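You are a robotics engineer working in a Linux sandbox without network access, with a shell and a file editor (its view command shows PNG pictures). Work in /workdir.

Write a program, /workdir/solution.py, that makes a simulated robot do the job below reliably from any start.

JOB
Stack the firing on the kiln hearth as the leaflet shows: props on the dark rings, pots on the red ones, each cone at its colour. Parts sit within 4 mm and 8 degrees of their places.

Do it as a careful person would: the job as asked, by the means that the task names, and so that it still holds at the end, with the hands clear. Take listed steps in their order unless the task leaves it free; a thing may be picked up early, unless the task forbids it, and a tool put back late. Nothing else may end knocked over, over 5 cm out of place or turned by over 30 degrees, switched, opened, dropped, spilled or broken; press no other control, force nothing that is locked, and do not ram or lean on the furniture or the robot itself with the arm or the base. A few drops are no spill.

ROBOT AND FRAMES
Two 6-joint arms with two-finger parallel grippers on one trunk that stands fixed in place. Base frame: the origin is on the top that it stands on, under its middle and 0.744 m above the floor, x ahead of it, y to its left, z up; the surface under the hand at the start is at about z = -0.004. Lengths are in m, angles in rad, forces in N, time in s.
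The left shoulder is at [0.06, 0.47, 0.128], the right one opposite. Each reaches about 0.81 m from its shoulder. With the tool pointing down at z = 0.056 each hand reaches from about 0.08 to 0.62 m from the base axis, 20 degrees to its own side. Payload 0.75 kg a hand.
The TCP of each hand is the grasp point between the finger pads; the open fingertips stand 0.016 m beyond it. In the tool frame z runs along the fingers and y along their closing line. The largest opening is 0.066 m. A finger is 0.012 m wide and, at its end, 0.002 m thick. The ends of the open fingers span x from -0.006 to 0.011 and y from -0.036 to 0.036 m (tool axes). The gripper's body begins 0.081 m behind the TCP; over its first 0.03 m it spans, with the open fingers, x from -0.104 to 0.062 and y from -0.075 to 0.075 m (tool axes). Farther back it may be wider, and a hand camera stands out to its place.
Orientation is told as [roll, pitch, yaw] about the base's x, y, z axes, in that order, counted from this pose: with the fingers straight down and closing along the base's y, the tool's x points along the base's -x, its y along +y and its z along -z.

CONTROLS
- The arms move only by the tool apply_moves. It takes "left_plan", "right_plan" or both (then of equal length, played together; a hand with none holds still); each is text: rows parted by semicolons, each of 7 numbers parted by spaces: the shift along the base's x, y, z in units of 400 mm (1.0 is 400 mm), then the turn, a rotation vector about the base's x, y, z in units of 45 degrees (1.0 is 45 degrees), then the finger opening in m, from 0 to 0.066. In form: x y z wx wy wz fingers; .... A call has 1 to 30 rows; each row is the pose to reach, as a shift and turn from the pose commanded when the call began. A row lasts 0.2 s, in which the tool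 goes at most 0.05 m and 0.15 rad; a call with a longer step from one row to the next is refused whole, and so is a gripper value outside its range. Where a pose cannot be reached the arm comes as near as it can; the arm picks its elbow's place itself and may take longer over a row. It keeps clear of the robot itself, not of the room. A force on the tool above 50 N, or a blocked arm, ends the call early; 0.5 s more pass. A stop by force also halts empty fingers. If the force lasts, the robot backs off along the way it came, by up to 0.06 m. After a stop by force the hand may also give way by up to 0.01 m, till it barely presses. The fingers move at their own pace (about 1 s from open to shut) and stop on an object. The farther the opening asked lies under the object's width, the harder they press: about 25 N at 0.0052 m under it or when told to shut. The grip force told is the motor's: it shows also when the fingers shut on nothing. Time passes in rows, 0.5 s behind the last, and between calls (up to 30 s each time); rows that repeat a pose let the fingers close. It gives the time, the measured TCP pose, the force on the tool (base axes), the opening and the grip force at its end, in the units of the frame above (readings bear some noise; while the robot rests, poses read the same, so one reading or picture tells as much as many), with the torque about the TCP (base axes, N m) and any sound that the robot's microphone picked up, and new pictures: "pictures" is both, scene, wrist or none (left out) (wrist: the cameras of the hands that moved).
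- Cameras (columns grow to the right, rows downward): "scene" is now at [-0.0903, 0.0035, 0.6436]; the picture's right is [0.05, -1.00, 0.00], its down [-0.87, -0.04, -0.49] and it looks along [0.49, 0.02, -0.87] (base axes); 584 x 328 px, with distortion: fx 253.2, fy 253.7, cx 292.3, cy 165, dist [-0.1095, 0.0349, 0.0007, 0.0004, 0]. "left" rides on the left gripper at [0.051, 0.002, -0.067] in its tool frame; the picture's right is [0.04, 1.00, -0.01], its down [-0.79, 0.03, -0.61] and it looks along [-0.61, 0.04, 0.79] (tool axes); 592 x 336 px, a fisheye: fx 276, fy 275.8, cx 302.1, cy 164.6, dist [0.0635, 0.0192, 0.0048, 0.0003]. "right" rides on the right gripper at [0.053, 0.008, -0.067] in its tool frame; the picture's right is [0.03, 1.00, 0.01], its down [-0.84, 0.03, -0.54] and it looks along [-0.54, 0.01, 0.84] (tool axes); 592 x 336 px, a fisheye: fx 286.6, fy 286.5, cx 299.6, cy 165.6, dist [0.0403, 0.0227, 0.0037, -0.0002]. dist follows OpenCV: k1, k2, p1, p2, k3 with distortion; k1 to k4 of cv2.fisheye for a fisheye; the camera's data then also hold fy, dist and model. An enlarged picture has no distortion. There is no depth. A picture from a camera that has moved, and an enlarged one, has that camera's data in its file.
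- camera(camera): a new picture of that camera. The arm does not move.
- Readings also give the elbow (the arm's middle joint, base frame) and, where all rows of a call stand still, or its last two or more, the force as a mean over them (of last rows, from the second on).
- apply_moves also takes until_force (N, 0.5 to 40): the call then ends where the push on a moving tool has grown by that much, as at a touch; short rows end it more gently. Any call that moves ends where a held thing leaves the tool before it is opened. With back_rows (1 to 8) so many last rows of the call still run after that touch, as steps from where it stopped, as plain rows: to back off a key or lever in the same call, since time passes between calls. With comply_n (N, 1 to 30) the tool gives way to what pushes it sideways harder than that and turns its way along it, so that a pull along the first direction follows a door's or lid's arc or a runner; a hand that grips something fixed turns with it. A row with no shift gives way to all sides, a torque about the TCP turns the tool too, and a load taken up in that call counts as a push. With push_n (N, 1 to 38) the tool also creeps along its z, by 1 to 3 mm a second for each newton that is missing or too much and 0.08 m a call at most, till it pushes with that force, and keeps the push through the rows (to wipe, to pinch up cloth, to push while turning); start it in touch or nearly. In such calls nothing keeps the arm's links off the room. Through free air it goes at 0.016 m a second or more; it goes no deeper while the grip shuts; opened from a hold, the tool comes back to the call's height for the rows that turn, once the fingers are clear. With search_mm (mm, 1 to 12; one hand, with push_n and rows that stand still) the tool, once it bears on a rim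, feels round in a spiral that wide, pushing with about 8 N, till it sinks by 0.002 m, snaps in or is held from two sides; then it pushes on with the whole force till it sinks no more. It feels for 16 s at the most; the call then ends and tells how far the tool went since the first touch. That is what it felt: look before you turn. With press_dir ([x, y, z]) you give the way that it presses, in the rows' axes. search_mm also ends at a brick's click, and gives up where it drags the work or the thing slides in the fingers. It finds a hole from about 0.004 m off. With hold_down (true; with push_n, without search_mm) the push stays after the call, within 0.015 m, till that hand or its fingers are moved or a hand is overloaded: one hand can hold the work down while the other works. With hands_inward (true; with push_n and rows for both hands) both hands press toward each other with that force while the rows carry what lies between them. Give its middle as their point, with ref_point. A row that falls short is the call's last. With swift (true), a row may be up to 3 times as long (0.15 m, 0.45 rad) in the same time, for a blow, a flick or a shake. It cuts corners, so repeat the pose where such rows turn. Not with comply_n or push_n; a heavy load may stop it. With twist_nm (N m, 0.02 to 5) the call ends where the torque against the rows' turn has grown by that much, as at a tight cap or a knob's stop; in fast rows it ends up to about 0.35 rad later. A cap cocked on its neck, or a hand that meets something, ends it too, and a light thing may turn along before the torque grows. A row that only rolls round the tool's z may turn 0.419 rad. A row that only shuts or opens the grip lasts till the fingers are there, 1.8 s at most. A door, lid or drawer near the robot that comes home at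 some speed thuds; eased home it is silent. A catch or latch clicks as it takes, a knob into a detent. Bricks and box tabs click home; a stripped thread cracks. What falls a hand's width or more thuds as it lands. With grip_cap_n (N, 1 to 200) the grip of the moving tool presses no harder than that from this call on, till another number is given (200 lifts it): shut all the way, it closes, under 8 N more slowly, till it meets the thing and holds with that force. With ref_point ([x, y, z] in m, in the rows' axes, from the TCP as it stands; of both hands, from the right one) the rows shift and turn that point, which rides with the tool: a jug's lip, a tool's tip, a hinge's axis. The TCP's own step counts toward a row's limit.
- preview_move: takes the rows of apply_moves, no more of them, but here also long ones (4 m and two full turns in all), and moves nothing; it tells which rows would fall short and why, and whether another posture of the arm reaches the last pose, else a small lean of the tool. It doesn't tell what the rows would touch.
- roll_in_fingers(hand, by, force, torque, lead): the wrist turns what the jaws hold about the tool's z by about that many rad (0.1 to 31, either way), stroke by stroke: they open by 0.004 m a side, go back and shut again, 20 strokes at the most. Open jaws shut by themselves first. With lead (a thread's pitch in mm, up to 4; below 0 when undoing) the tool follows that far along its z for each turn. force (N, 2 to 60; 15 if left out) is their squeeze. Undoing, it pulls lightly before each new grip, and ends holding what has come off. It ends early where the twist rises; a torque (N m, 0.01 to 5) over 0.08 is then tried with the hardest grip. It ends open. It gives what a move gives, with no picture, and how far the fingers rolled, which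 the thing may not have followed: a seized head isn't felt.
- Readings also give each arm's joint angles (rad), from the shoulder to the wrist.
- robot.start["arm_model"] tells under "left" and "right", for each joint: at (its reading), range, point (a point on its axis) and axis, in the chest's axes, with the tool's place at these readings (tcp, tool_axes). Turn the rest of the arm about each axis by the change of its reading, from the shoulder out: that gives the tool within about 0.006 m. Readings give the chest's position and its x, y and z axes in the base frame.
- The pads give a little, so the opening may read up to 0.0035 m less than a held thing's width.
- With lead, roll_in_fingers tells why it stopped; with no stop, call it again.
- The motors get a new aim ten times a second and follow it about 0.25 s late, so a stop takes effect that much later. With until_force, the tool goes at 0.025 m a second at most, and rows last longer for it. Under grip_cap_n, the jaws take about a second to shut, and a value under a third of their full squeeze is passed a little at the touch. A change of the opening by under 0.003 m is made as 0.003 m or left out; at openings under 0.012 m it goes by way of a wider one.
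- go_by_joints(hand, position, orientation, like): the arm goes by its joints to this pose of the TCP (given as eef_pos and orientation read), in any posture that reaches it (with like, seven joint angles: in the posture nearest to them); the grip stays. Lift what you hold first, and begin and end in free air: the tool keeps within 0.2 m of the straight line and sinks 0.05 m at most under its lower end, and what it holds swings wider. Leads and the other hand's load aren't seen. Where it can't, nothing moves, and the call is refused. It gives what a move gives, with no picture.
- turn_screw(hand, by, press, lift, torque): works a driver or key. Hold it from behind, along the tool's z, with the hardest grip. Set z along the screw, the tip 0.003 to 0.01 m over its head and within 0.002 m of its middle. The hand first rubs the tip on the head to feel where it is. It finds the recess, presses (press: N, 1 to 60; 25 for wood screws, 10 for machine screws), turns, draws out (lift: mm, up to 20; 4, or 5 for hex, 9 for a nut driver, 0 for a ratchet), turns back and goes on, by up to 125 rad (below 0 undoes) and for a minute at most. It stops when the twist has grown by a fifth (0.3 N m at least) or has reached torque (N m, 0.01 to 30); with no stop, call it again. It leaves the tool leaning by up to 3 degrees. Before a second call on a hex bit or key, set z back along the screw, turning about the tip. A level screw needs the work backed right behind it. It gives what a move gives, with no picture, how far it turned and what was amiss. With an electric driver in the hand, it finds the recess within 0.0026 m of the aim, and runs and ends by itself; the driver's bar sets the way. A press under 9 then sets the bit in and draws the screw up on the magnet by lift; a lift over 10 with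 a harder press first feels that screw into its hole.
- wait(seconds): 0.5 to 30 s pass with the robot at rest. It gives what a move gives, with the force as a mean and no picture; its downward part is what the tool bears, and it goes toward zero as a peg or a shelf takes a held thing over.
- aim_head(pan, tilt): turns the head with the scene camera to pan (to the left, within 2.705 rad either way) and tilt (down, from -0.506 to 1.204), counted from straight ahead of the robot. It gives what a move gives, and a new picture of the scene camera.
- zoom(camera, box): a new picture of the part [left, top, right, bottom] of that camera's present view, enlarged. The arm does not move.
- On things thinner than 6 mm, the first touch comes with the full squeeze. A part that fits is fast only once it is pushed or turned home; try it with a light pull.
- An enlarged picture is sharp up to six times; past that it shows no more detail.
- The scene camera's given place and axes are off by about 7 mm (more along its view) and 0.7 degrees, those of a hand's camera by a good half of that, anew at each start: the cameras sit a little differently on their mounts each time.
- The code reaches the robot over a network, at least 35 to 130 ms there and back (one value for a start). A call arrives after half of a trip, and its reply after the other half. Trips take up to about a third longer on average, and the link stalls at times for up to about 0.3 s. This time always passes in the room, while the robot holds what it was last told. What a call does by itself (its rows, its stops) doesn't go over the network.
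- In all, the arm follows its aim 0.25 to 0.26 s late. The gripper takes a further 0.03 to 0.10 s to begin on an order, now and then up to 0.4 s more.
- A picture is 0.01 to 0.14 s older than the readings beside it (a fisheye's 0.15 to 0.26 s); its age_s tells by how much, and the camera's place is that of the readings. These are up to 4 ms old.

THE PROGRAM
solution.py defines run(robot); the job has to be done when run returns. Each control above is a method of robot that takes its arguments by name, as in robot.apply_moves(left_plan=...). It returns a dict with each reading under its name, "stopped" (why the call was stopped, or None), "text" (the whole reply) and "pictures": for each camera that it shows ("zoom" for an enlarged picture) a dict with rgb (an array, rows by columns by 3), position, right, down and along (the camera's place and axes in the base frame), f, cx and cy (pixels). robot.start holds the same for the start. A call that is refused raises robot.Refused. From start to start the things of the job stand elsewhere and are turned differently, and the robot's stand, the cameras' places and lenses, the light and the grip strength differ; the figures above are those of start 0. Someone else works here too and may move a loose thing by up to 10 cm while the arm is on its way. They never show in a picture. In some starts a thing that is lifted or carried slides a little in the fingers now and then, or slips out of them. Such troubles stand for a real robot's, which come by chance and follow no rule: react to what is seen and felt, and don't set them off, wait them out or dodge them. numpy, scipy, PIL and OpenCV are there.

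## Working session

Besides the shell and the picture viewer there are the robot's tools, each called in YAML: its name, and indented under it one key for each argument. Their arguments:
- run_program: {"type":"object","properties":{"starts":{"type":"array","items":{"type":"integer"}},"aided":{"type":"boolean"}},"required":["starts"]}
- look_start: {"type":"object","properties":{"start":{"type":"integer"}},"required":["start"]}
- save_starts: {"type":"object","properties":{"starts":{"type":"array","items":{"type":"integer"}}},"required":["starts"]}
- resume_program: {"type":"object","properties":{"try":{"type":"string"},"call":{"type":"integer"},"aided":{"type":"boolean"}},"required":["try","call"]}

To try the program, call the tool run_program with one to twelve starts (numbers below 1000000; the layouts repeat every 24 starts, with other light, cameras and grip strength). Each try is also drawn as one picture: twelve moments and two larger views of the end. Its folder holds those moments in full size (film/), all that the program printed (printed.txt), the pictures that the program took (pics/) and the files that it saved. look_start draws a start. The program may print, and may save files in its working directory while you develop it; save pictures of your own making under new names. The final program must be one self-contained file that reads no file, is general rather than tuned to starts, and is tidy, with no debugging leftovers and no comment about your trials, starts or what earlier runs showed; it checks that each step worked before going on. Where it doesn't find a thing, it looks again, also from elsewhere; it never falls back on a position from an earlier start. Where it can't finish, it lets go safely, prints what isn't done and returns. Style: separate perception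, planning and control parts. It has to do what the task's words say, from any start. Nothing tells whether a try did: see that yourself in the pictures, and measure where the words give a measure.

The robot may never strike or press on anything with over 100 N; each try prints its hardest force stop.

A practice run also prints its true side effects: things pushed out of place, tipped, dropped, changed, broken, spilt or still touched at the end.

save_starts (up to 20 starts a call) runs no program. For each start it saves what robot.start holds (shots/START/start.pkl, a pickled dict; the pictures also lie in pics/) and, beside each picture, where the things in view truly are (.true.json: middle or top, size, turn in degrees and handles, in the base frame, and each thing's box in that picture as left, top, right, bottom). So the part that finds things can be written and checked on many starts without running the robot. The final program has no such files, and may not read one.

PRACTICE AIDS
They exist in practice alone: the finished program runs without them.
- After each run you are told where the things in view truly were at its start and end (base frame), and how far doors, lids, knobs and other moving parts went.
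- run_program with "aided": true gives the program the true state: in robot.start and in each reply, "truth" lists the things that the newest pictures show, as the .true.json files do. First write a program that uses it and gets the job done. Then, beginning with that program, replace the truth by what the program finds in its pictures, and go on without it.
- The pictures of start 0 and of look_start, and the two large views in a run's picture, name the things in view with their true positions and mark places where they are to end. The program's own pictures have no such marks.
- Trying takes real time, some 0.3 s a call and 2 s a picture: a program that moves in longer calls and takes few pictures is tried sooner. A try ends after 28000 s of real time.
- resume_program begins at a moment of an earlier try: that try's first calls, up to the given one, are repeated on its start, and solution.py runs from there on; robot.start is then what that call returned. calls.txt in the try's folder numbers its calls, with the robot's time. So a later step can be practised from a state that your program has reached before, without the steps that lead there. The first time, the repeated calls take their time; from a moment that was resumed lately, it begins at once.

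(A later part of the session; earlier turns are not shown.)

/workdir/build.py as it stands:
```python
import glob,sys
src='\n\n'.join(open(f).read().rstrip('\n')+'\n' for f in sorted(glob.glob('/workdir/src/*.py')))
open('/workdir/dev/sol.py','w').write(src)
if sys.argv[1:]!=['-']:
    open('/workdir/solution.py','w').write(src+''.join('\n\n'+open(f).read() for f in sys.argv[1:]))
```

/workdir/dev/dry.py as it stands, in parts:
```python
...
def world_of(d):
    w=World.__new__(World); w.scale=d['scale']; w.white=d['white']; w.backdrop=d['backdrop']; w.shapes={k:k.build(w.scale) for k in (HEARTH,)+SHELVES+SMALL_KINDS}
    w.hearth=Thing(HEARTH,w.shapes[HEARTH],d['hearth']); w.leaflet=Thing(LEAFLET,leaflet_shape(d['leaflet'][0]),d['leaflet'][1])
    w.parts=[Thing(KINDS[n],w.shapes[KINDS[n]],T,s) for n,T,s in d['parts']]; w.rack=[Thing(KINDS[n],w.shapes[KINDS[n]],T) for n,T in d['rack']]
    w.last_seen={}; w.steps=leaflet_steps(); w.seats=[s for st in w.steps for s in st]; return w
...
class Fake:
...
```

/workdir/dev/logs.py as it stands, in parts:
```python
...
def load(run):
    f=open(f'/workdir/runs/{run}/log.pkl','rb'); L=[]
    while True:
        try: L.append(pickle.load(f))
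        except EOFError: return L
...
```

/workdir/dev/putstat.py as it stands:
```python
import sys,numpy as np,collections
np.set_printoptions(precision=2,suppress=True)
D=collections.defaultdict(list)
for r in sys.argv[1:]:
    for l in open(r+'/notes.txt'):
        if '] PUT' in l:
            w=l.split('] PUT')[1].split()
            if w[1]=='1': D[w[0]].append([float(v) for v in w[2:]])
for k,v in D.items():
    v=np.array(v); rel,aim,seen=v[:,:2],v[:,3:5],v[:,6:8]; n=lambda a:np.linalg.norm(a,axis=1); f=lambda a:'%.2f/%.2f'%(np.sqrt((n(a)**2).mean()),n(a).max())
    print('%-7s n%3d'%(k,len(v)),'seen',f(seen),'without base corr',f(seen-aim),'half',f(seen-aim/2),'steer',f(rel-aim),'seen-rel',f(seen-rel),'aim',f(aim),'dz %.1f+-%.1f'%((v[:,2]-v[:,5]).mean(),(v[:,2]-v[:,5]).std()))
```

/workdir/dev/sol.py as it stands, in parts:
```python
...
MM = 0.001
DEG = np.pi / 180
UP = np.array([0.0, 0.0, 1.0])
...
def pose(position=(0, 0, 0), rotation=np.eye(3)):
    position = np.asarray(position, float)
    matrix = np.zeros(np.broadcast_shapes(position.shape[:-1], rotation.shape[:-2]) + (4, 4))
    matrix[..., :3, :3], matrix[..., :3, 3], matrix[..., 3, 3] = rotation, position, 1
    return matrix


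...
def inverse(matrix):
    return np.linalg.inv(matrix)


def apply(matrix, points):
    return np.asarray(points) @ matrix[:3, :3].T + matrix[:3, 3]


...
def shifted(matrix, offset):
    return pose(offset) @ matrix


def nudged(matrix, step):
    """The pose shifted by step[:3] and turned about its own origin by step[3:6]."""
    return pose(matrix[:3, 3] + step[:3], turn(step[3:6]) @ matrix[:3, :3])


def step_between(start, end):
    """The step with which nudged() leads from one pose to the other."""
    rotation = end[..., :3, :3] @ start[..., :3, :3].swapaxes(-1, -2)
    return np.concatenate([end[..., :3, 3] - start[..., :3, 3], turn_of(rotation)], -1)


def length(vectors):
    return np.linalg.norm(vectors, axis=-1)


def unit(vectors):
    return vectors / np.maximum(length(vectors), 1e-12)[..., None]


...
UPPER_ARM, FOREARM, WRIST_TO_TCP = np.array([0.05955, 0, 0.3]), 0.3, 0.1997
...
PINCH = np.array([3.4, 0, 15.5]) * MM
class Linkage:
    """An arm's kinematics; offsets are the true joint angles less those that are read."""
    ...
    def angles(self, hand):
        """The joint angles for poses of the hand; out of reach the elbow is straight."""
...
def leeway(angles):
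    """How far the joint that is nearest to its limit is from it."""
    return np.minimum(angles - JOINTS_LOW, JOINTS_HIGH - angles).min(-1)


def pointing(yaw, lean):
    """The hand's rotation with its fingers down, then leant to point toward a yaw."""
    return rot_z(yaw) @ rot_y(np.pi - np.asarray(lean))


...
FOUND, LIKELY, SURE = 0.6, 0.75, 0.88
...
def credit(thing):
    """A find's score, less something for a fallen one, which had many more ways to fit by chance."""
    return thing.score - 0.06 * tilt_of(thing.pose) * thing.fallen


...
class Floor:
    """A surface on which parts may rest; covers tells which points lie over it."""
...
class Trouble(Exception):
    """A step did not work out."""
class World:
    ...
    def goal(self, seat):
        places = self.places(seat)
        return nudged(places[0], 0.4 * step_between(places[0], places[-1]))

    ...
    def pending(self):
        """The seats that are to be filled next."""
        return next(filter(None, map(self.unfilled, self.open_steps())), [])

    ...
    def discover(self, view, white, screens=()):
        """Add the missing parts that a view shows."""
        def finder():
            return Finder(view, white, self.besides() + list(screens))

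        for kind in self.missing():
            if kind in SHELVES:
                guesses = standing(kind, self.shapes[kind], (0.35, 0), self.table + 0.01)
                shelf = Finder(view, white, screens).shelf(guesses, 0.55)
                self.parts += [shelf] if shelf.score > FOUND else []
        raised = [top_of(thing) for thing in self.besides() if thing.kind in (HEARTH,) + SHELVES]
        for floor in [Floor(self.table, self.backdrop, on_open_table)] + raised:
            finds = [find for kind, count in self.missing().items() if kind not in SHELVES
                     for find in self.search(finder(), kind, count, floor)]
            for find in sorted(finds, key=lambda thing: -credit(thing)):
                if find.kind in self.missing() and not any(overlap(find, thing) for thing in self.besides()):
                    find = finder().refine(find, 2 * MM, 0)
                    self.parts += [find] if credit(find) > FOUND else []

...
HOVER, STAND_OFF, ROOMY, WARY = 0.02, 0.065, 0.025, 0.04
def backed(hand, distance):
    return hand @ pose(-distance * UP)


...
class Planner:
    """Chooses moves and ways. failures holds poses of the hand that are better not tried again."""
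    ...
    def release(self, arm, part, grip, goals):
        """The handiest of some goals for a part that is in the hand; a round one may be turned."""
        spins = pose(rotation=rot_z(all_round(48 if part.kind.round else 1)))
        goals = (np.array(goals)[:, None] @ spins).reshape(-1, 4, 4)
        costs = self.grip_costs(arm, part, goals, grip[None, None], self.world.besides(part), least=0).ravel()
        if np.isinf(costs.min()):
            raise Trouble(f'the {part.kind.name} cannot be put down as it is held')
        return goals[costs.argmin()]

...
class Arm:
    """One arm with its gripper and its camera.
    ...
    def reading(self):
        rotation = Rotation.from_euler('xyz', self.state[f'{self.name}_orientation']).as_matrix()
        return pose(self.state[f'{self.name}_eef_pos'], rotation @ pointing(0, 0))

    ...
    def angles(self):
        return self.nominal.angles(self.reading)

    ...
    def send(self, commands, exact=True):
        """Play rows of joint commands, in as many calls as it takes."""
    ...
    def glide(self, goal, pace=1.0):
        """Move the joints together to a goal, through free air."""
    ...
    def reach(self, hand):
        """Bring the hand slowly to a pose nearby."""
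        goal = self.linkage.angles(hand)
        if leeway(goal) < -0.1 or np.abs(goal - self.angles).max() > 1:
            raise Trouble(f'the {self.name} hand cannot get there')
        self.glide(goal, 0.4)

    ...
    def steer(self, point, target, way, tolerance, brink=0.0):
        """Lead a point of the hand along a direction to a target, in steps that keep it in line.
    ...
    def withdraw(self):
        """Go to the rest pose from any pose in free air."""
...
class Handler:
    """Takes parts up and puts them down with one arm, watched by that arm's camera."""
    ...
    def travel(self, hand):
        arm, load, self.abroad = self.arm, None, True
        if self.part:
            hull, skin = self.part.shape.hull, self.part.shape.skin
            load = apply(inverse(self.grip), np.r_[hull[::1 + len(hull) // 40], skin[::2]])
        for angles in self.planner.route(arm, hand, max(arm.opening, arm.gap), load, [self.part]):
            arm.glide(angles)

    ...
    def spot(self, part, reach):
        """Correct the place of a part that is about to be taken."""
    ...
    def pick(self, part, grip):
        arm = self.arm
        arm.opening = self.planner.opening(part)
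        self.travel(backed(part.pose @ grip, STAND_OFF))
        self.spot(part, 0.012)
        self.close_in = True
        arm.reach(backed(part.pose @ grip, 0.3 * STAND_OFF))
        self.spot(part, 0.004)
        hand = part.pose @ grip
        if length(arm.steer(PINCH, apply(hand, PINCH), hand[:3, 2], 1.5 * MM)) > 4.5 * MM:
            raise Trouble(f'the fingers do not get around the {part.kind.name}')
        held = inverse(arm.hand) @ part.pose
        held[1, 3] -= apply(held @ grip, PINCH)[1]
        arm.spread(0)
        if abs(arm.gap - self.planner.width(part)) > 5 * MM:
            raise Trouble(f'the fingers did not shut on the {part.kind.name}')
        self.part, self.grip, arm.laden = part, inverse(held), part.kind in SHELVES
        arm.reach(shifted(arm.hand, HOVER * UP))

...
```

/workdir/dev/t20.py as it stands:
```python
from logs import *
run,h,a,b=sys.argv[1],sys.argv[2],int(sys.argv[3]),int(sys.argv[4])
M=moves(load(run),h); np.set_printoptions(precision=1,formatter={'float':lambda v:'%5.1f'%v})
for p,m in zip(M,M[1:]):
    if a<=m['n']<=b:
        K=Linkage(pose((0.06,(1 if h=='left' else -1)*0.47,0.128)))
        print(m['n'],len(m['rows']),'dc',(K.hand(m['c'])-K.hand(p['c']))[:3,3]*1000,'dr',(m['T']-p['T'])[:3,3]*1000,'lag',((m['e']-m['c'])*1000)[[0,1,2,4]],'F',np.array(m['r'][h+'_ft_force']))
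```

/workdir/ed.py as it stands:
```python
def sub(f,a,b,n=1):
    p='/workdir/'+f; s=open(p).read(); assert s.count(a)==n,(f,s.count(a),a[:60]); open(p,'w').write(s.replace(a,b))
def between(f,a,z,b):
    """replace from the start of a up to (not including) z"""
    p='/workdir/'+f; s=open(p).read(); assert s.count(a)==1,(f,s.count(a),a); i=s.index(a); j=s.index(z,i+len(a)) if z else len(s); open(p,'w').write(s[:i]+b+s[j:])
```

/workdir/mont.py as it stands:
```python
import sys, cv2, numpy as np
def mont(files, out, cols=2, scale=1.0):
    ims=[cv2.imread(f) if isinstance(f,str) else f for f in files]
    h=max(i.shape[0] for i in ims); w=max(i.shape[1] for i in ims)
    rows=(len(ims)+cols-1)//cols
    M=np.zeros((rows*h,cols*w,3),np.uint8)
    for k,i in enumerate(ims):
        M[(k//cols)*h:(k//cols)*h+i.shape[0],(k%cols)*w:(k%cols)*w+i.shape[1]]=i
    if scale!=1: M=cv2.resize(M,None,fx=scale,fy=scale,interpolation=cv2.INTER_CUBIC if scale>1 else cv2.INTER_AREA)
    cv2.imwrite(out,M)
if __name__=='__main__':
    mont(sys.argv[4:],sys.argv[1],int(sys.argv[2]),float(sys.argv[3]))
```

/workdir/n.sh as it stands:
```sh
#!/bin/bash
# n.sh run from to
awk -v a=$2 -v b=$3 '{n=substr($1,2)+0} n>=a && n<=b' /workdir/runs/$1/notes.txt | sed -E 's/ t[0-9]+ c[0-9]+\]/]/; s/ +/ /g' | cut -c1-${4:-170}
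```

```bash
cd /workdir/dev && python3 t20.py 021_start26 right 154 161; echo; python3 t20.py 021_start30 right 258 264;echo;  python3 t20.py 021_start30 right 680 685; echo; python3 t20.py 021_start35 right 680 689; cd ..; ./n.sh 021_start30 120 175 200 | grep -v glide
```

```text
154 8 dc [ 11.1  11.5 -41.1] dr [  9.3   9.7 -41.1] lag [  2.8   0.8  30.1  -4.4] F [-11.3 -11.3  -0.1]
156 2 dc [  2.1   2.8  -8.3] dr [  2.3   2.0  -8.0] lag [  1.9  -4.9  40.6 -11.2] F [-10.5 -12.7  -0.9]
157 2 dc [  0.8   1.9  -4.8] dr [  2.0   2.2  -4.8] lag [  0.7  -1.6  35.1 -12.1] F [-12.0 -12.8  -1.3]
158 2 dc [ -0.5   0.5  -2.8] dr [  0.4   0.4  -0.3] lag [ -0.4  -1.0  26.2  -5.8] F [ -5.0  -6.1   1.4]
159 2 dc [ -1.1  -0.1  -1.4] dr [  0.7   1.2  -0.6] lag [ -0.9   9.3   4.9   0.3] F [  4.0   4.3   2.9]
160 2 dc [ -1.7  -1.1  -1.3] dr [ -1.6  -2.2 -12.4] lag [ -2.5  25.7   6.9  -6.0] F [ 12.9  12.1   4.5]
161 6 dc [ -4.6  -5.1  35.2] dr [ -4.7  -4.6  18.1] lag [ -1.6  58.6  -5.8  -0.0] F [ 11.5  13.3  -0.1]


680 2 dc [ -0.7   2.6  -8.6] dr [ -0.3   3.0  -8.3] lag [ -5.8   1.6   1.2   1.6] F [  2.7   1.2   2.9]
681 2 dc [ -0.4   0.6  -5.0] dr [ -0.5   0.7  -5.2] lag [ -4.9   2.8  -0.3   3.0] F [  1.8   1.0   2.5]
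682 2 dc [  0.0   0.4  -2.6] dr [ -0.5   0.4  -2.6] lag [ -4.3   1.3   2.2   1.8] F [  1.9   0.3   3.5]
683 2 dc [  0.5   0.2  -1.5] dr [ -0.1  -0.1  -1.7] lag [ -4.2  -0.5   6.4  -0.5] F [  0.1  -0.4   3.1]
684 2 dc [  0.6   0.6  -1.4] dr [ -1.6  -0.1  -6.0] lag [ -3.0   5.7  10.6   0.4] F [ -5.5  -3.9   0.8]
685 6 dc [  5.2  -2.5  44.4] dr [  2.0  -1.3  21.1] lag [  1.6  47.8  13.9  -8.5] F [  2.4   1.6  -4.1]

[121] steer 12.5/1.0 7.9/0.4 4.7/0.7 1.6/0.9 0.6/0.7
[122] spread 43.7 -> 43.2 force 0 [ 0.5 0.4 -0.4] [ 0.2 -0.2 0. ]
[126] REVIEW short prop 0.94 0.3/0.0; short prop 0.97 1.3/0.0; short prop 0.95 2.4/0.0;
[127] PUT prop 1 -0.61 0.72 0.79 0.12 0.77 0.18 -1.08 0.75 -0.00
[127] MOVE cup right seat cost 5.2 lean -20 from [ 415.2 -320.4 -4.1] yaw -0 tilt 0 to [384.1 44.1 42. ] yaw -94 tilt 0
[129] near cup 0.07 [-13.1 1.2 0.1] [ 0. -0. -0.]
[129] FORGET cup [ 415.2 -320.4 -4.1] yaw -0 tilt 0
[129] TROUBLE the cup is not where it was
[139] FORGET purple cone [ 475.6 -405.6 -4.1] yaw -39 tilt 0
[140] REVIEW short prop 0.94 0.3/0.0; short prop 0.96 1.3/0.0; short prop 0.95 2.6/0.0;
[141] STOCK missing [] new [('cup', '[ 441.6 -385.1 -4.1] yaw -0 tilt 0', 0.95), ('purple cone', '[ 483.2 -408. 3.4] yaw 45 tilt 89', 0.71)]
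[141] MOVE purple cone right ASIDE cost 17.8 lean 60 from [ 483.2 -408. 3.4] yaw 45 tilt 89 to [ 87. -123.1 -3.2] yaw 125 tilt 8
[143] near purple cone 0.25 [-17.3 9.8 0.5] [ 1.6 -0.5 0.2]
[143] FORGET purple cone [ 483.2 -408. 3.4] yaw 45 tilt 89
[143] TROUBLE the purple cone is not where it was
[154] REVIEW short prop 0.94 0.3/0.0; short prop 0.96 1.3/0.0; short prop 0.95 2.6/0.0;
[155] STOCK missing [] new [('purple cone', '[ 476.3 -406.2 -4.1] yaw -39 tilt 0', 0.99)]
[155] MOVE cup right seat cost 5.2 lean -20 from [ 130. -215.3 -4.1] yaw -0 tilt 0 to [384.1 44.1 42. ] yaw -94 tilt 0
[157] near cup 1.00 [0.4 0.3 0.1] [ 0. 0. -0.]
[159] near cup 1.00 [-0. -0.1 -0.5] [ 0. 0. -0.]
[164] steer 19.8/0.2 10.1/0.9 6.1/0.5 2.9/0.9 1.3/1.0 0.0/0.3
[165] spread 0.0 -> 42.0 force 33 [-0.3 -0.1 -0.9] [ 0.1 0.1 -0. ]
[171] held cup 1.00 [-0.1 -0.1 0.9] [ 0.2 -0.1 0. ]
[171] base hearth 0.79 [ 0.4 -0.2 -0.1] [-0. -0. 0.]
[173] held cup 1.00 [0.1 0.1 0. ] [ 0.2 -0.2 0. ]
[173] base hearth 0.82 [ 0.3 -0.1 -0.2] [-0. -0. 0.1]
```

```bash
cd /workdir && cat > dev/steer.py <<'EOF'
import pickle as _pk
_plain=Arm.shift
def _wristy(self, offset):
    wrist = apply(self.command, -WRIST_TO_TCP * UP)
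    across = unit(np.cross(UP, wrist - self.nominal.shoulder[:3, 3]))
    swing = np.cross(across, apply(self.command, self.pt) - wrist)
    angle = np.linalg.solve(np.c_[swing, across, self.way], offset)[0]
    step = np.r_[offset - angle * swing, angle * across]
    self.send([self.nominal.angles(nudged(pose(wrist), share * step) @ pose(-wrist) @ self.command) for share in (0.5, 1)])
def run(robot):
    arms=[Arm(robot,'left',1),Arm(robot,'right',-1)]
    for a in arms: a.withdraw()
    a=arms[1]; rng=np.random.default_rng(int(abs(robot.start['left_eef_pos'][0])*1e4)); out=[]
    while len(out)<96:
        x,y,z=rng.uniform(0.15,0.55),rng.uniform(-0.55,0.05),rng.uniform(0.12,0.2); yaw=rng.uniform(-np.pi,np.pi); lean=rng.uniform(-40,40)*DEG
        H=pose((x,y,z),pointing(yaw,lean)); q=a.nominal.angles(np.array([H,backed(H,STAND_OFF),shifted(H,HOVER*UP)]))
        if leeway(q).min()<0.0 or (q[0,2]>0.9 and len(out)%8<4) or (x>0.48 and y>-0.3): continue
        pick=len(out)%4==0; off=np.r_[rng.normal(0,1*MM,2),0]; via=rng.normal(0,0.05,6); via[2]=abs(via[2]); via[1]=-0.1
        for mode,f in enumerate((_plain,_wristy)):
            tr=[]; G=shifted(H,off); a.pt=PINCH; a.way=H[:3,2] if pick else -UP; tgt=apply(G,PINCH)
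            def sh(s,o):
                f(s,o); tr.append(tgt-apply(s.hand,PINCH))
            Arm.shift=sh
            try:
                a.glide(q[1]+via)
                if pick: a.glide(q[1]); a.reach(backed(G,0.3*STAND_OFF))
                else: a.glide(q[2]); a.reach(shifted(G,0.014*UP))
                tr.append(tgt-apply(a.hand,PINCH)); a.steer(PINCH,tgt,a.way,1.5*MM if pick else MM)
                out.append((mode,pick,q[0],a.way,np.array(tr),step_between(G,a.hand)))
            except Trouble as t: print(t); a.withdraw(); out.append(None)
    _pk.dump(out,open('steer.pkl','wb'))
EOF
python3 build.py dev/steer.py; cat > dev/t23.py <<'EOF'
from sol import *
import pickle,glob,sys
o=[x for f in glob.glob('../runs/%s*/steer.pkl'%sys.argv[1]) for x in pickle.load(open(f,'rb')) if x]
for far in (1,0):
  for pick in (1,0):
    for mode in sorted({x[0] for x in o}):
        S=[x for x in o if x[0]==mode and x[1]==pick and (x[2][2]<0.9)==far]
        ah=np.array([x[4][-1]@x[3] for x in S])*1000; sd=lambda x:length(x[4]-np.outer(x[4]@x[3],x[3]))*1000; s=np.array([sd(x)[-1] for x in S])
        print('far' if far else 'near','pick' if pick else 'put ',mode,len(S),'steps %.1f'%np.mean([len(x[4])-1 for x in S]),'ahead rms %.1f min %.1f max %.1f'%(np.sqrt(np.mean(ah**2)),ah.min(),ah.max()),'aside rms %.2f max %.1f path-max %.1f'%(np.sqrt(np.mean(s**2)),s.max(),np.mean([sd(x).max() for x in S])),'tilt rms %.2f max %.1f'%(np.sqrt(np.mean([length(x[5][3:])**2 for x in S]))/DEG,max(length(x[5][3:]) for x in S)/DEG))
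EOF
```

```text
(no output)
```

run_program:
  starts: [0,1]
  aided: true

```text
start 0: the program ran to its end; ended at 1177 s after 754 calls; force stops 0; side effects: none; picture: runs/022_start0/film.png
truly, at the start (base frame, m): short prop middle [0.198, 0.061, 0.02], turned 98.0 degrees; short prop middle [0.236, 0.036, 0.02], turned -59.0 degrees; short prop middle [0.118, 0.022, 0.02], turned -133.0 degrees; tall prop middle [0.442, -0.166, 0.028], turned -154.0 degrees; tall prop middle [0.474, -0.128, 0.028], turned -32.0 degrees; tall prop middle [0.099, -0.026, 0.028], turned -21.0 degrees; beige kiln shelf middle [0.278, 0.381, 0.014], turned -83.0 degrees; grey kiln shelf middle [0.434, 0.373, 0.014], turned -83.0 degrees; tasting cup middle [0.503, -0.066, 0.015], turned 156.0 degrees; tasting cup middle [0.534, -0.202, 0.015], turned 167.0 degrees; tasting cup middle [0.068, -0.137, 0.015], turned 74.0 degrees; tasting cup middle [0.25, -0.086, 0.015], turned 20.0 degrees; bud vase middle [0.157, 0.332, 0.023], turned -69.0 degrees; bud vase middle [0.503, -0.336, 0.023], turned -155.0 degrees; salt jar middle [0.355, -0.283, 0.014], turned 102.0 degrees; salt jar lid middle [0.294, -0.169, 0.009], turned 72.0 degrees
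truly, at the end (base frame, m): short prop middle [0.198, 0.061, 0.02], turned 98.0 degrees; short prop middle [0.236, 0.036, 0.02], turned -59.0 degrees; short prop middle [0.118, 0.022, 0.02], turned -133.0 degrees; tall prop middle [0.442, -0.166, 0.028], turned -154.0 degrees; tall prop middle [0.474, -0.128, 0.028], turned -32.0 degrees; tall prop middle [0.099, -0.026, 0.028], turned -21.0 degrees; beige kiln shelf middle [0.278, 0.381, 0.014], turned -83.0 degrees; grey kiln shelf middle [0.434, 0.373, 0.014], turned -83.0 degrees; tasting cup middle [0.503, -0.066, 0.015], turned 156.0 degrees; tasting cup middle [0.534, -0.202, 0.015], turned 167.0 degrees; tasting cup middle [0.068, -0.137, 0.015], turned 74.0 degrees; tasting cup middle [0.25, -0.086, 0.015], turned 20.0 degrees; bud vase middle [0.157, 0.332, 0.023], turned -69.0 degrees; bud vase middle [0.503, -0.336, 0.023], turned -155.0 degrees; salt jar middle [0.355, -0.283, 0.014], turned 102.0 degrees; salt jar lid middle [0.294, -0.169, 0.009], turned 72.0 degrees

start 1: the program ran to its end; ended at 1209 s after 752 calls; force stops 0; side effects: none; picture: runs/022_start1/film.png
truly, at the start (base frame, m): short prop middle [0.163, -0.06, 0.017], turned -41.0 degrees; short prop middle [0.169, 0.047, 0.017], turned -108.0 degrees; short prop middle [0.139, 0.166, 0.017], turned -28.0 degrees; tall prop middle [0.083, 0.029, 0.026], turned 152.0 degrees; tall prop middle [0.196, 0.093, 0.026], turned -48.0 degrees; tall prop middle [0.17, -0.13, 0.026], turned -74.0 degrees; beige kiln shelf middle [0.262, 0.384, 0.009], turned -100.0 degrees; grey kiln shelf middle [0.422, 0.336, 0.009], turned -95.0 degrees; tasting cup middle [0.157, -0.198, 0.012], turned -59.0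 degrees; tasting cup middle [0.163, -0.279, 0.012], turned 70.0 degrees; tasting cup middle [0.51, -0.384, 0.012], turned -108.0 degrees; tasting cup middle [0.332, -0.432, 0.012], turned 69.0 degrees; bud vase middle [0.305, -0.185, 0.021], turned 26.0 degrees; bud vase middle [0.571, -0.274, 0.021], turned 130.0 degrees; salt jar middle [-0.026, -0.195, 0.011], turned -30.0 degrees; salt jar lid middle [0.385, -0.244, 0.005], turned 172.0 degrees
truly, at the end (base frame, m): short prop middle [0.163, -0.06, 0.017], turned -41.0 degrees; short prop middle [0.169, 0.047, 0.017], turned -108.0 degrees; short prop middle [0.139, 0.166, 0.017], turned -28.0 degrees; tall prop middle [0.083, 0.029, 0.026], turned 152.0 degrees; tall prop middle [0.196, 0.093, 0.026], turned -48.0 degrees; tall prop middle [0.17, -0.13, 0.026], turned -74.0 degrees; beige kiln shelf middle [0.262, 0.384, 0.009], turned -100.0 degrees; grey kiln shelf middle [0.422, 0.336, 0.009], turned -95.0 degrees; tasting cup middle [0.157, -0.198, 0.012], turned -59.0 degrees; tasting cup middle [0.163, -0.279, 0.012], turned 70.0 degrees; tasting cup middle [0.51, -0.384, 0.012], turned -108.0 degrees; tasting cup middle [0.332, -0.432, 0.012], turned 69.0 degrees; bud vase middle [0.305, -0.185, 0.021], turned 26.0 degrees; bud vase middle [0.571, -0.274, 0.021], turned 130.0 degrees; salt jar middle [-0.026, -0.195, 0.011], turned -30.0 degrees; salt jar lid middle [0.385, -0.244, 0.005], turned 172.0 degrees
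the right arm did not get there: out of reach
the right arm did not get there: out of reach
```

```bash
cd /workdir/dev && python3 t23.py 022
```

```text
far pick 0 24 steps 5.0 ahead rms 1.6 min -2.8 max 4.8 aside rms 1.42 max 2.7 path-max 1.9 tilt rms 0.50 max 0.9
far pick 1 24 steps 4.6 ahead rms 2.8 min -5.1 max 10.8 aside rms 1.26 max 2.6 path-max 1.8 tilt rms 0.44 max 0.8
far put  0 24 steps 3.7 ahead rms 1.9 min -5.1 max 4.6 aside rms 0.83 max 1.4 path-max 1.2 tilt rms 0.56 max 1.3
far put  1 24 steps 3.8 ahead rms 1.7 min -4.8 max 2.1 aside rms 0.95 max 2.0 path-max 1.4 tilt rms 0.54 max 1.0
near pick 0 23 steps 5.2 ahead rms 1.2 min -4.1 max 1.8 aside rms 1.01 max 2.3 path-max 1.9 tilt rms 0.52 max 1.0
near pick 1 23 steps 4.8 ahead rms 0.7 min -1.4 max 2.0 aside rms 0.85 max 2.2 path-max 1.6 tilt rms 0.40 max 1.0
near put  0 24 steps 4.5 ahead rms 0.7 min -0.9 max 2.1 aside rms 0.81 max 1.8 path-max 1.4 tilt rms 0.52 max 1.0
near put  1 24 steps 4.8 ahead rms 0.8 min -2.4 max 1.5 aside rms 0.91 max 1.7 path-max 1.2 tilt rms 0.48 max 1.2
```

```bash
cd /workdir && python3 - <<'EOF'
from ed import *
f='src/45_handling.py'
between(f,'''        self.close_in = True
        arm.reach(backed(part.pose @ grip, 0.3''','''        held = inverse(arm.hand)''','''        self.close_in = True
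        for slack in (2.5 * MM, 3.5 * MM, 4.5 * MM):
            arm.reach(backed(part.pose @ grip, 0.3 * STAND_OFF))
            self.spot(part, 0.004)
            hand = part.pose @ grip
            if length(arm.steer(PINCH, apply(hand, PINCH), hand[:3, 2], 1.5 * MM)) < slack:
                break
        else:
            raise Trouble(f'the fingers do not get around the {part.kind.name}')
''')
sub('src/30_planning.py','least=0).ravel()','least=-2 * MM).ravel()')
sub('src/22_world.py','''        for floor in [Floor(self.table, self.backdrop, on_open_table)] + raised:''','''        for needed, floor in product((SURE, FOUND), [Floor(self.table, self.backdrop, on_open_table)] + raised):''')
sub('src/22_world.py','if credit(find) > FOUND else []','if credit(find) > needed else []')
EOF
python3 build.py -; ./n.sh 021_start31 378 420 150 | grep -E "MOVE|glide|TROUBLE"; cd dev; cat > t24.py <<'EOF'
from logs import *
import sol
L=load('021_start31'); s=[x[4] for x in L if x[4] and x[0]<391][-1]; w=world_of(s); r=[x for x in L if x[0]==391][0][3]; r0=[x for x in L if x[0]==390][0][3]
a=Fake('right',-1); a.linkage=Linkage(s['arms'][1]['shoulder'],s['arms'][1]['offsets']); a.hand=a.linkage.hand(a.nominal.angles(reading(r,'right')))
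p=min(w.parts,key=lambda p:length(p.middle-a.hand[:3,3])); grip=inverse(p.pose)@a.linkage.hand(a.nominal.angles(reading(r0,'right'))); P=Planner(w,[a]); H=Handler(a,w,P); H.part,H.grip=p,grip; a.opening=0;a.gap=0.034
for seat in w.pending():
    try:
        g=P.release(a,p,grip,[w.goal(seat)]); end=shifted(g@grip,HOVER*UP); print(a.angles,a.linkage.angles(end))
        for e in (a.hand,end):
            inward=unit((a.linkage.shoulder[:3,3]-e[:3,3])*[1,1,0]); print(np.array([[leeway(a.linkage.angles(shifted(e,rise*UP+pull*inward))) for rise in (0.03,0.06,0.1,0.16,0.24)] for pull in (0,0.03,0.1,0.22)]).round(2).tolist())
        h=a.hand; H.travel(end); print(a.n); a.hand=h
    except Trouble as t: print(t)
EOF
python3 t24.py
```

```text
[378] glide 363mm [ 0.5 -1.1 -1.1] at [301. 499. 279.] gap 52.4
[380] MOVE vase right seat cost 7.1 lean -30 from [ 215.7 -345.9 -5.2] yaw -0 tilt 0 to [384.1 67.7 91.9] yaw -76 tilt 0
[381] glide 266mm [ 2.8 0.9 -0.2] at [ 255. -324. 84.] gap 52.8
[383] glide 46mm [1.4 1.2 0.5] at [ 234. -335. 46.] gap 52.8
[391] glide 20mm [ 1.9 0.9 -0.1] at [ 225. -340. 48.] gap 33.8
[391] TROUBLE there is no clear way for the right arm
[392] glide 60mm [0.6 0.5 0.1] at [ 226. -339. 109.] gap 33.8
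[393] glide 204mm [ 0.9 1.2 -0.1] at [ 138. -164. 169.] gap 33.8
[394] glide 104mm [-0.8 -1.3 -0.9] at [ 143. -137. 68.] gap 33.8
[402] glide 20mm [ 0.7 0.1 -0.3] at [ 152. -138. 42.] gap 52.1
[403] glide 45mm [-0.2 -0.8 0.6] at [ 174. -141. 83.] gap 52.1
[404] glide 30mm [-0.4 0.4 -0.8] at [ 173. -141. 112.] gap 52.1
[405] glide 416mm [ 0.7 1.7 -1.2] at [ 301. -498. 279.] gap 52.1
[416] MOVE vase left seat cost 3.8 lean 10 from [ 132.6 -135.5 -5.2] yaw -38 tilt 0 to [384.1 67.7 91.9] yaw -76 tilt 0
[417] glide 30mm [-1.9 1.7 -0.1] at [299. 501. 309.] gap 52.4
[419] glide 682mm [1.2 1.2 0.1] at [ 132. -124. 95.] gap 52.4
[0.628 0.084 2.213 0.037 1.37  0.013] [0.894 0.822 0.651 0.406 1.377 2.123]
[[0.66, 0.56, 0.42, 0.21, -0.05], [0.57, 0.57, 0.42, 0.21, -0.06], [0.34, 0.4, 0.39, 0.17, -0.1], [0.03, 0.11, 0.13, -0.07, -0.3]]
[[-0.04, -0.31, -0.31, -0.31, -0.31], [0.36, 0.22, -0.12, -0.31, -0.31], [0.8, 0.75, 0.61, 0.3, -0.31], [0.78, 0.87, 0.85, 0.67, 0.4]]
there is no clear way for the right arm
```

```bash
cd /workdir && ls runs/021_start30/film | tail -4; python3 mont.py pics/a.png 3 0.75 $(for d in runs/021_*; do ls $d/o*.jpg | tail -1; done | head -6); for d in runs/021_*; do grep REVIEW $d/notes.txt | tail -1 | cut -d']' -f2 | cut -c1-200; done; cd dev; python3 putstat.py 021 2>&1 | tail -12
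```

```text
08_789s.png
09_929s.png
10_1144s.png
11_1301s.png
 REVIEW jar  0.84 1.1/0.0; cone holder  0.96 2.3/0.2; lid  0.82 0.4/0.0; orange cone  0.94 0.7/0.3; purple cone  0.97 0.6/1.0; yellow cone  0.94 0.4/0.4;
 REVIEW jar  0.88 0.9/0.0; cone holder  0.95 1.9/0.3; lid  0.83 1.4/0.0; orange cone  0.95 0.5/0.0; purple cone  0.82 0.7/0.3; yellow cone  0.96 0.6/0.2;
 REVIEW jar  0.78 0.3/0.0; cone holder  0.91 1.4/0.2; lid  0.75 0.5/0.0; orange cone  0.91 0.8/0.4; purple cone  0.95 1.0/0.2; yellow cone  0.94 0.7/0.3;
 REVIEW jar  0.87 1.5/0.0; cone holder  0.98 1.7/0.3; lid  0.89 0.7/0.0; orange cone  0.80 0.5/0.0; purple cone  0.83 0.8/0.7; yellow cone  0.80 0.7/0.1;
 REVIEW jar  0.76 1.6/0.0; cone holder  0.88 2.4/1.2; lid  0.90 1.4/0.0; orange cone  0.76 0.5/1.0; purple cone  0.72 0.3/0.1; yellow cone  0.86 1.1/1.0;
 REVIEW jar  0.91 1.6/0.0; cone holder  0.96 1.7/0.4; lid  0.90 0.9/0.0; orange cone  0.91 1.0/0.5; purple cone  0.93 0.3/0.6; yellow cone  0.86 0.3/0.3;
 REVIEW jar  0.74 1.2/0.0; cone holder  0.92 1.7/0.8; lid  0.76 0.3/0.0; orange cone  0.97 1.2/0.4; purple cone  0.94 0.9/0.6; yellow cone  0.89 0.7/0.9;
Traceback (most recent call last):
  File "/workdir/dev/putstat.py", line 5, in <module>
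    for l in open(r+'/notes.txt'):
             ~~~~^^^^^^^^^^^^^^^^
FileNotFoundError: [Errno 2] No such file or directory: '021/notes.txt'
```

View /workdir/pics/a.png

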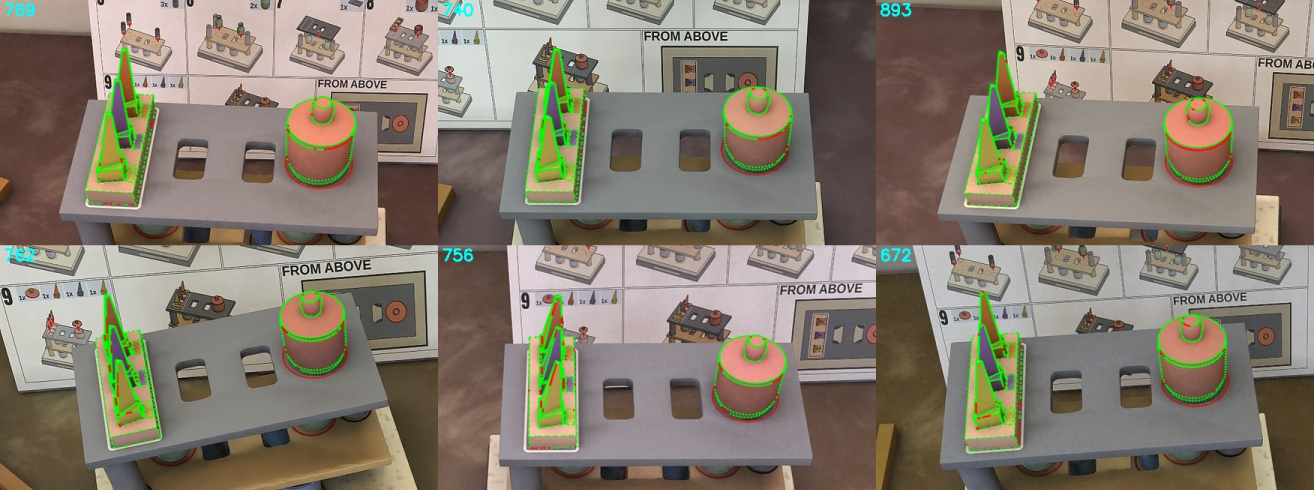

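```bash
cd /workdir/dev; cat putstat.py | cut -c1-200 | head -20; python3 putstat.py ../runs/021_* 2>&1 | tail -14; grep -h "PUT holder 1" ../runs/021_*/notes.txt | cut -d']' -f2
```

```text
import sys,numpy as np,collections
np.set_printoptions(precision=2,suppress=True)
D=collections.defaultdict(list)
for r in sys.argv[1:]:
    for l in open(r+'/notes.txt'):
        if '] PUT' in l:
            w=l.split('] PUT')[1].split()
            if w[1]=='1': D[w[0]].append([float(v) for v in w[2:]])
for k,v in D.items():
    v=np.array(v); rel,aim,seen=v[:,:2],v[:,3:5],v[:,6:8]; n=lambda a:np.linalg.norm(a,axis=1); f=lambda a:'%.2f/%.2f'%(np.sqrt((n(a)**2).mean()),n(a).max())
    print('%-7s n%3d'%(k,len(v)),'seen',f(seen),'without base corr',f(seen-aim),'half',f(seen-aim/2),'steer',f(rel-aim),'seen-rel',f(seen-rel),'aim',f(aim),'dz %.1f+-%.1f'%((v[:,2]-v[:,5]).mean(),(v[:
prop    n 42 seen 1.27/2.23 without base corr 1.77/2.90 half 1.47/2.51 steer 0.79/1.61 seen-rel 1.62/2.85 aim 0.91/1.64 dz 0.4+-0.7
cup     n 28 seen 1.15/2.21 without base corr 1.35/2.77 half 1.23/2.37 steer 0.92/1.62 seen-rel 1.04/1.96 aim 0.47/0.87 dz 0.5+-0.7
shelf   n 14 seen 1.14/2.02 without base corr 1.40/2.03 half 1.26/2.02 steer 0.80/1.64 seen-rel 1.39/1.78 aim 0.43/0.66 dz 0.6+-0.7
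vase    n 14 seen 1.23/1.74 without base corr 1.66/2.42 half 1.41/1.89 steer 0.88/1.40 seen-rel 1.17/1.76 aim 0.75/1.44 dz -0.3+-0.7
jar     n  7 seen 0.83/1.07 without base corr 1.18/1.69 half 0.91/1.11 steer 0.69/1.08 seen-rel 1.11/1.54 aim 0.93/1.33 dz 0.2+-0.8
holder  n  7 seen 1.15/1.70 without base corr 1.02/1.51 half 1.01/1.57 steer 0.50/0.74 seen-rel 0.81/1.46 aim 0.79/1.47 dz 0.5+-0.4
lid     n  7 seen 0.86/1.39 without base corr 0.82/1.42 half 0.70/1.33 steer 0.55/1.08 seen-rel 0.78/1.17 aim 0.90/1.37 dz 0.1+-0.5
cone    n 21 seen 0.81/1.24 without base corr 1.22/1.93 half 0.98/1.52 steer 0.58/1.14 seen-rel 1.00/1.81 aim 0.69/1.23 dz 0.5+-0.8
 PUT holder 1 0.93 0.71 0.19 0.87 0.16 -0.41 1.28 0.25 -0.00
 PUT holder 1 -0.29 0.40 0.57 0.10 0.54 -0.07 -1.05 0.54 -0.00
 PUT holder 1 0.96 -0.61 0.10 1.46 -0.14 -0.06 0.26 -1.06 -0.00
 PUT holder 1 0.14 -0.60 0.14 0.42 -0.45 0.02 -0.40 -1.08 0.00
 PUT holder 1 0.93 -0.32 0.47 0.79 0.00 -0.06 0.58 -0.45 -0.00
 PUT holder 1 0.80 0.13 1.28 0.15 -0.22 -0.03 0.46 -0.18 -0.00
 PUT holder 1 -0.30 0.03 0.36 -0.23 -0.14 0.03 -1.52 -0.77 -0.00
```

```bash
cd /workdir; echo "_X.P = 0.7; _X.KINDS = (JAR, LID, HOLDER) + CONES" > dev/k1.py; python3 build.py dev/debug.py dev/drop.py dev/k1.py
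```

```text
(no output)
```

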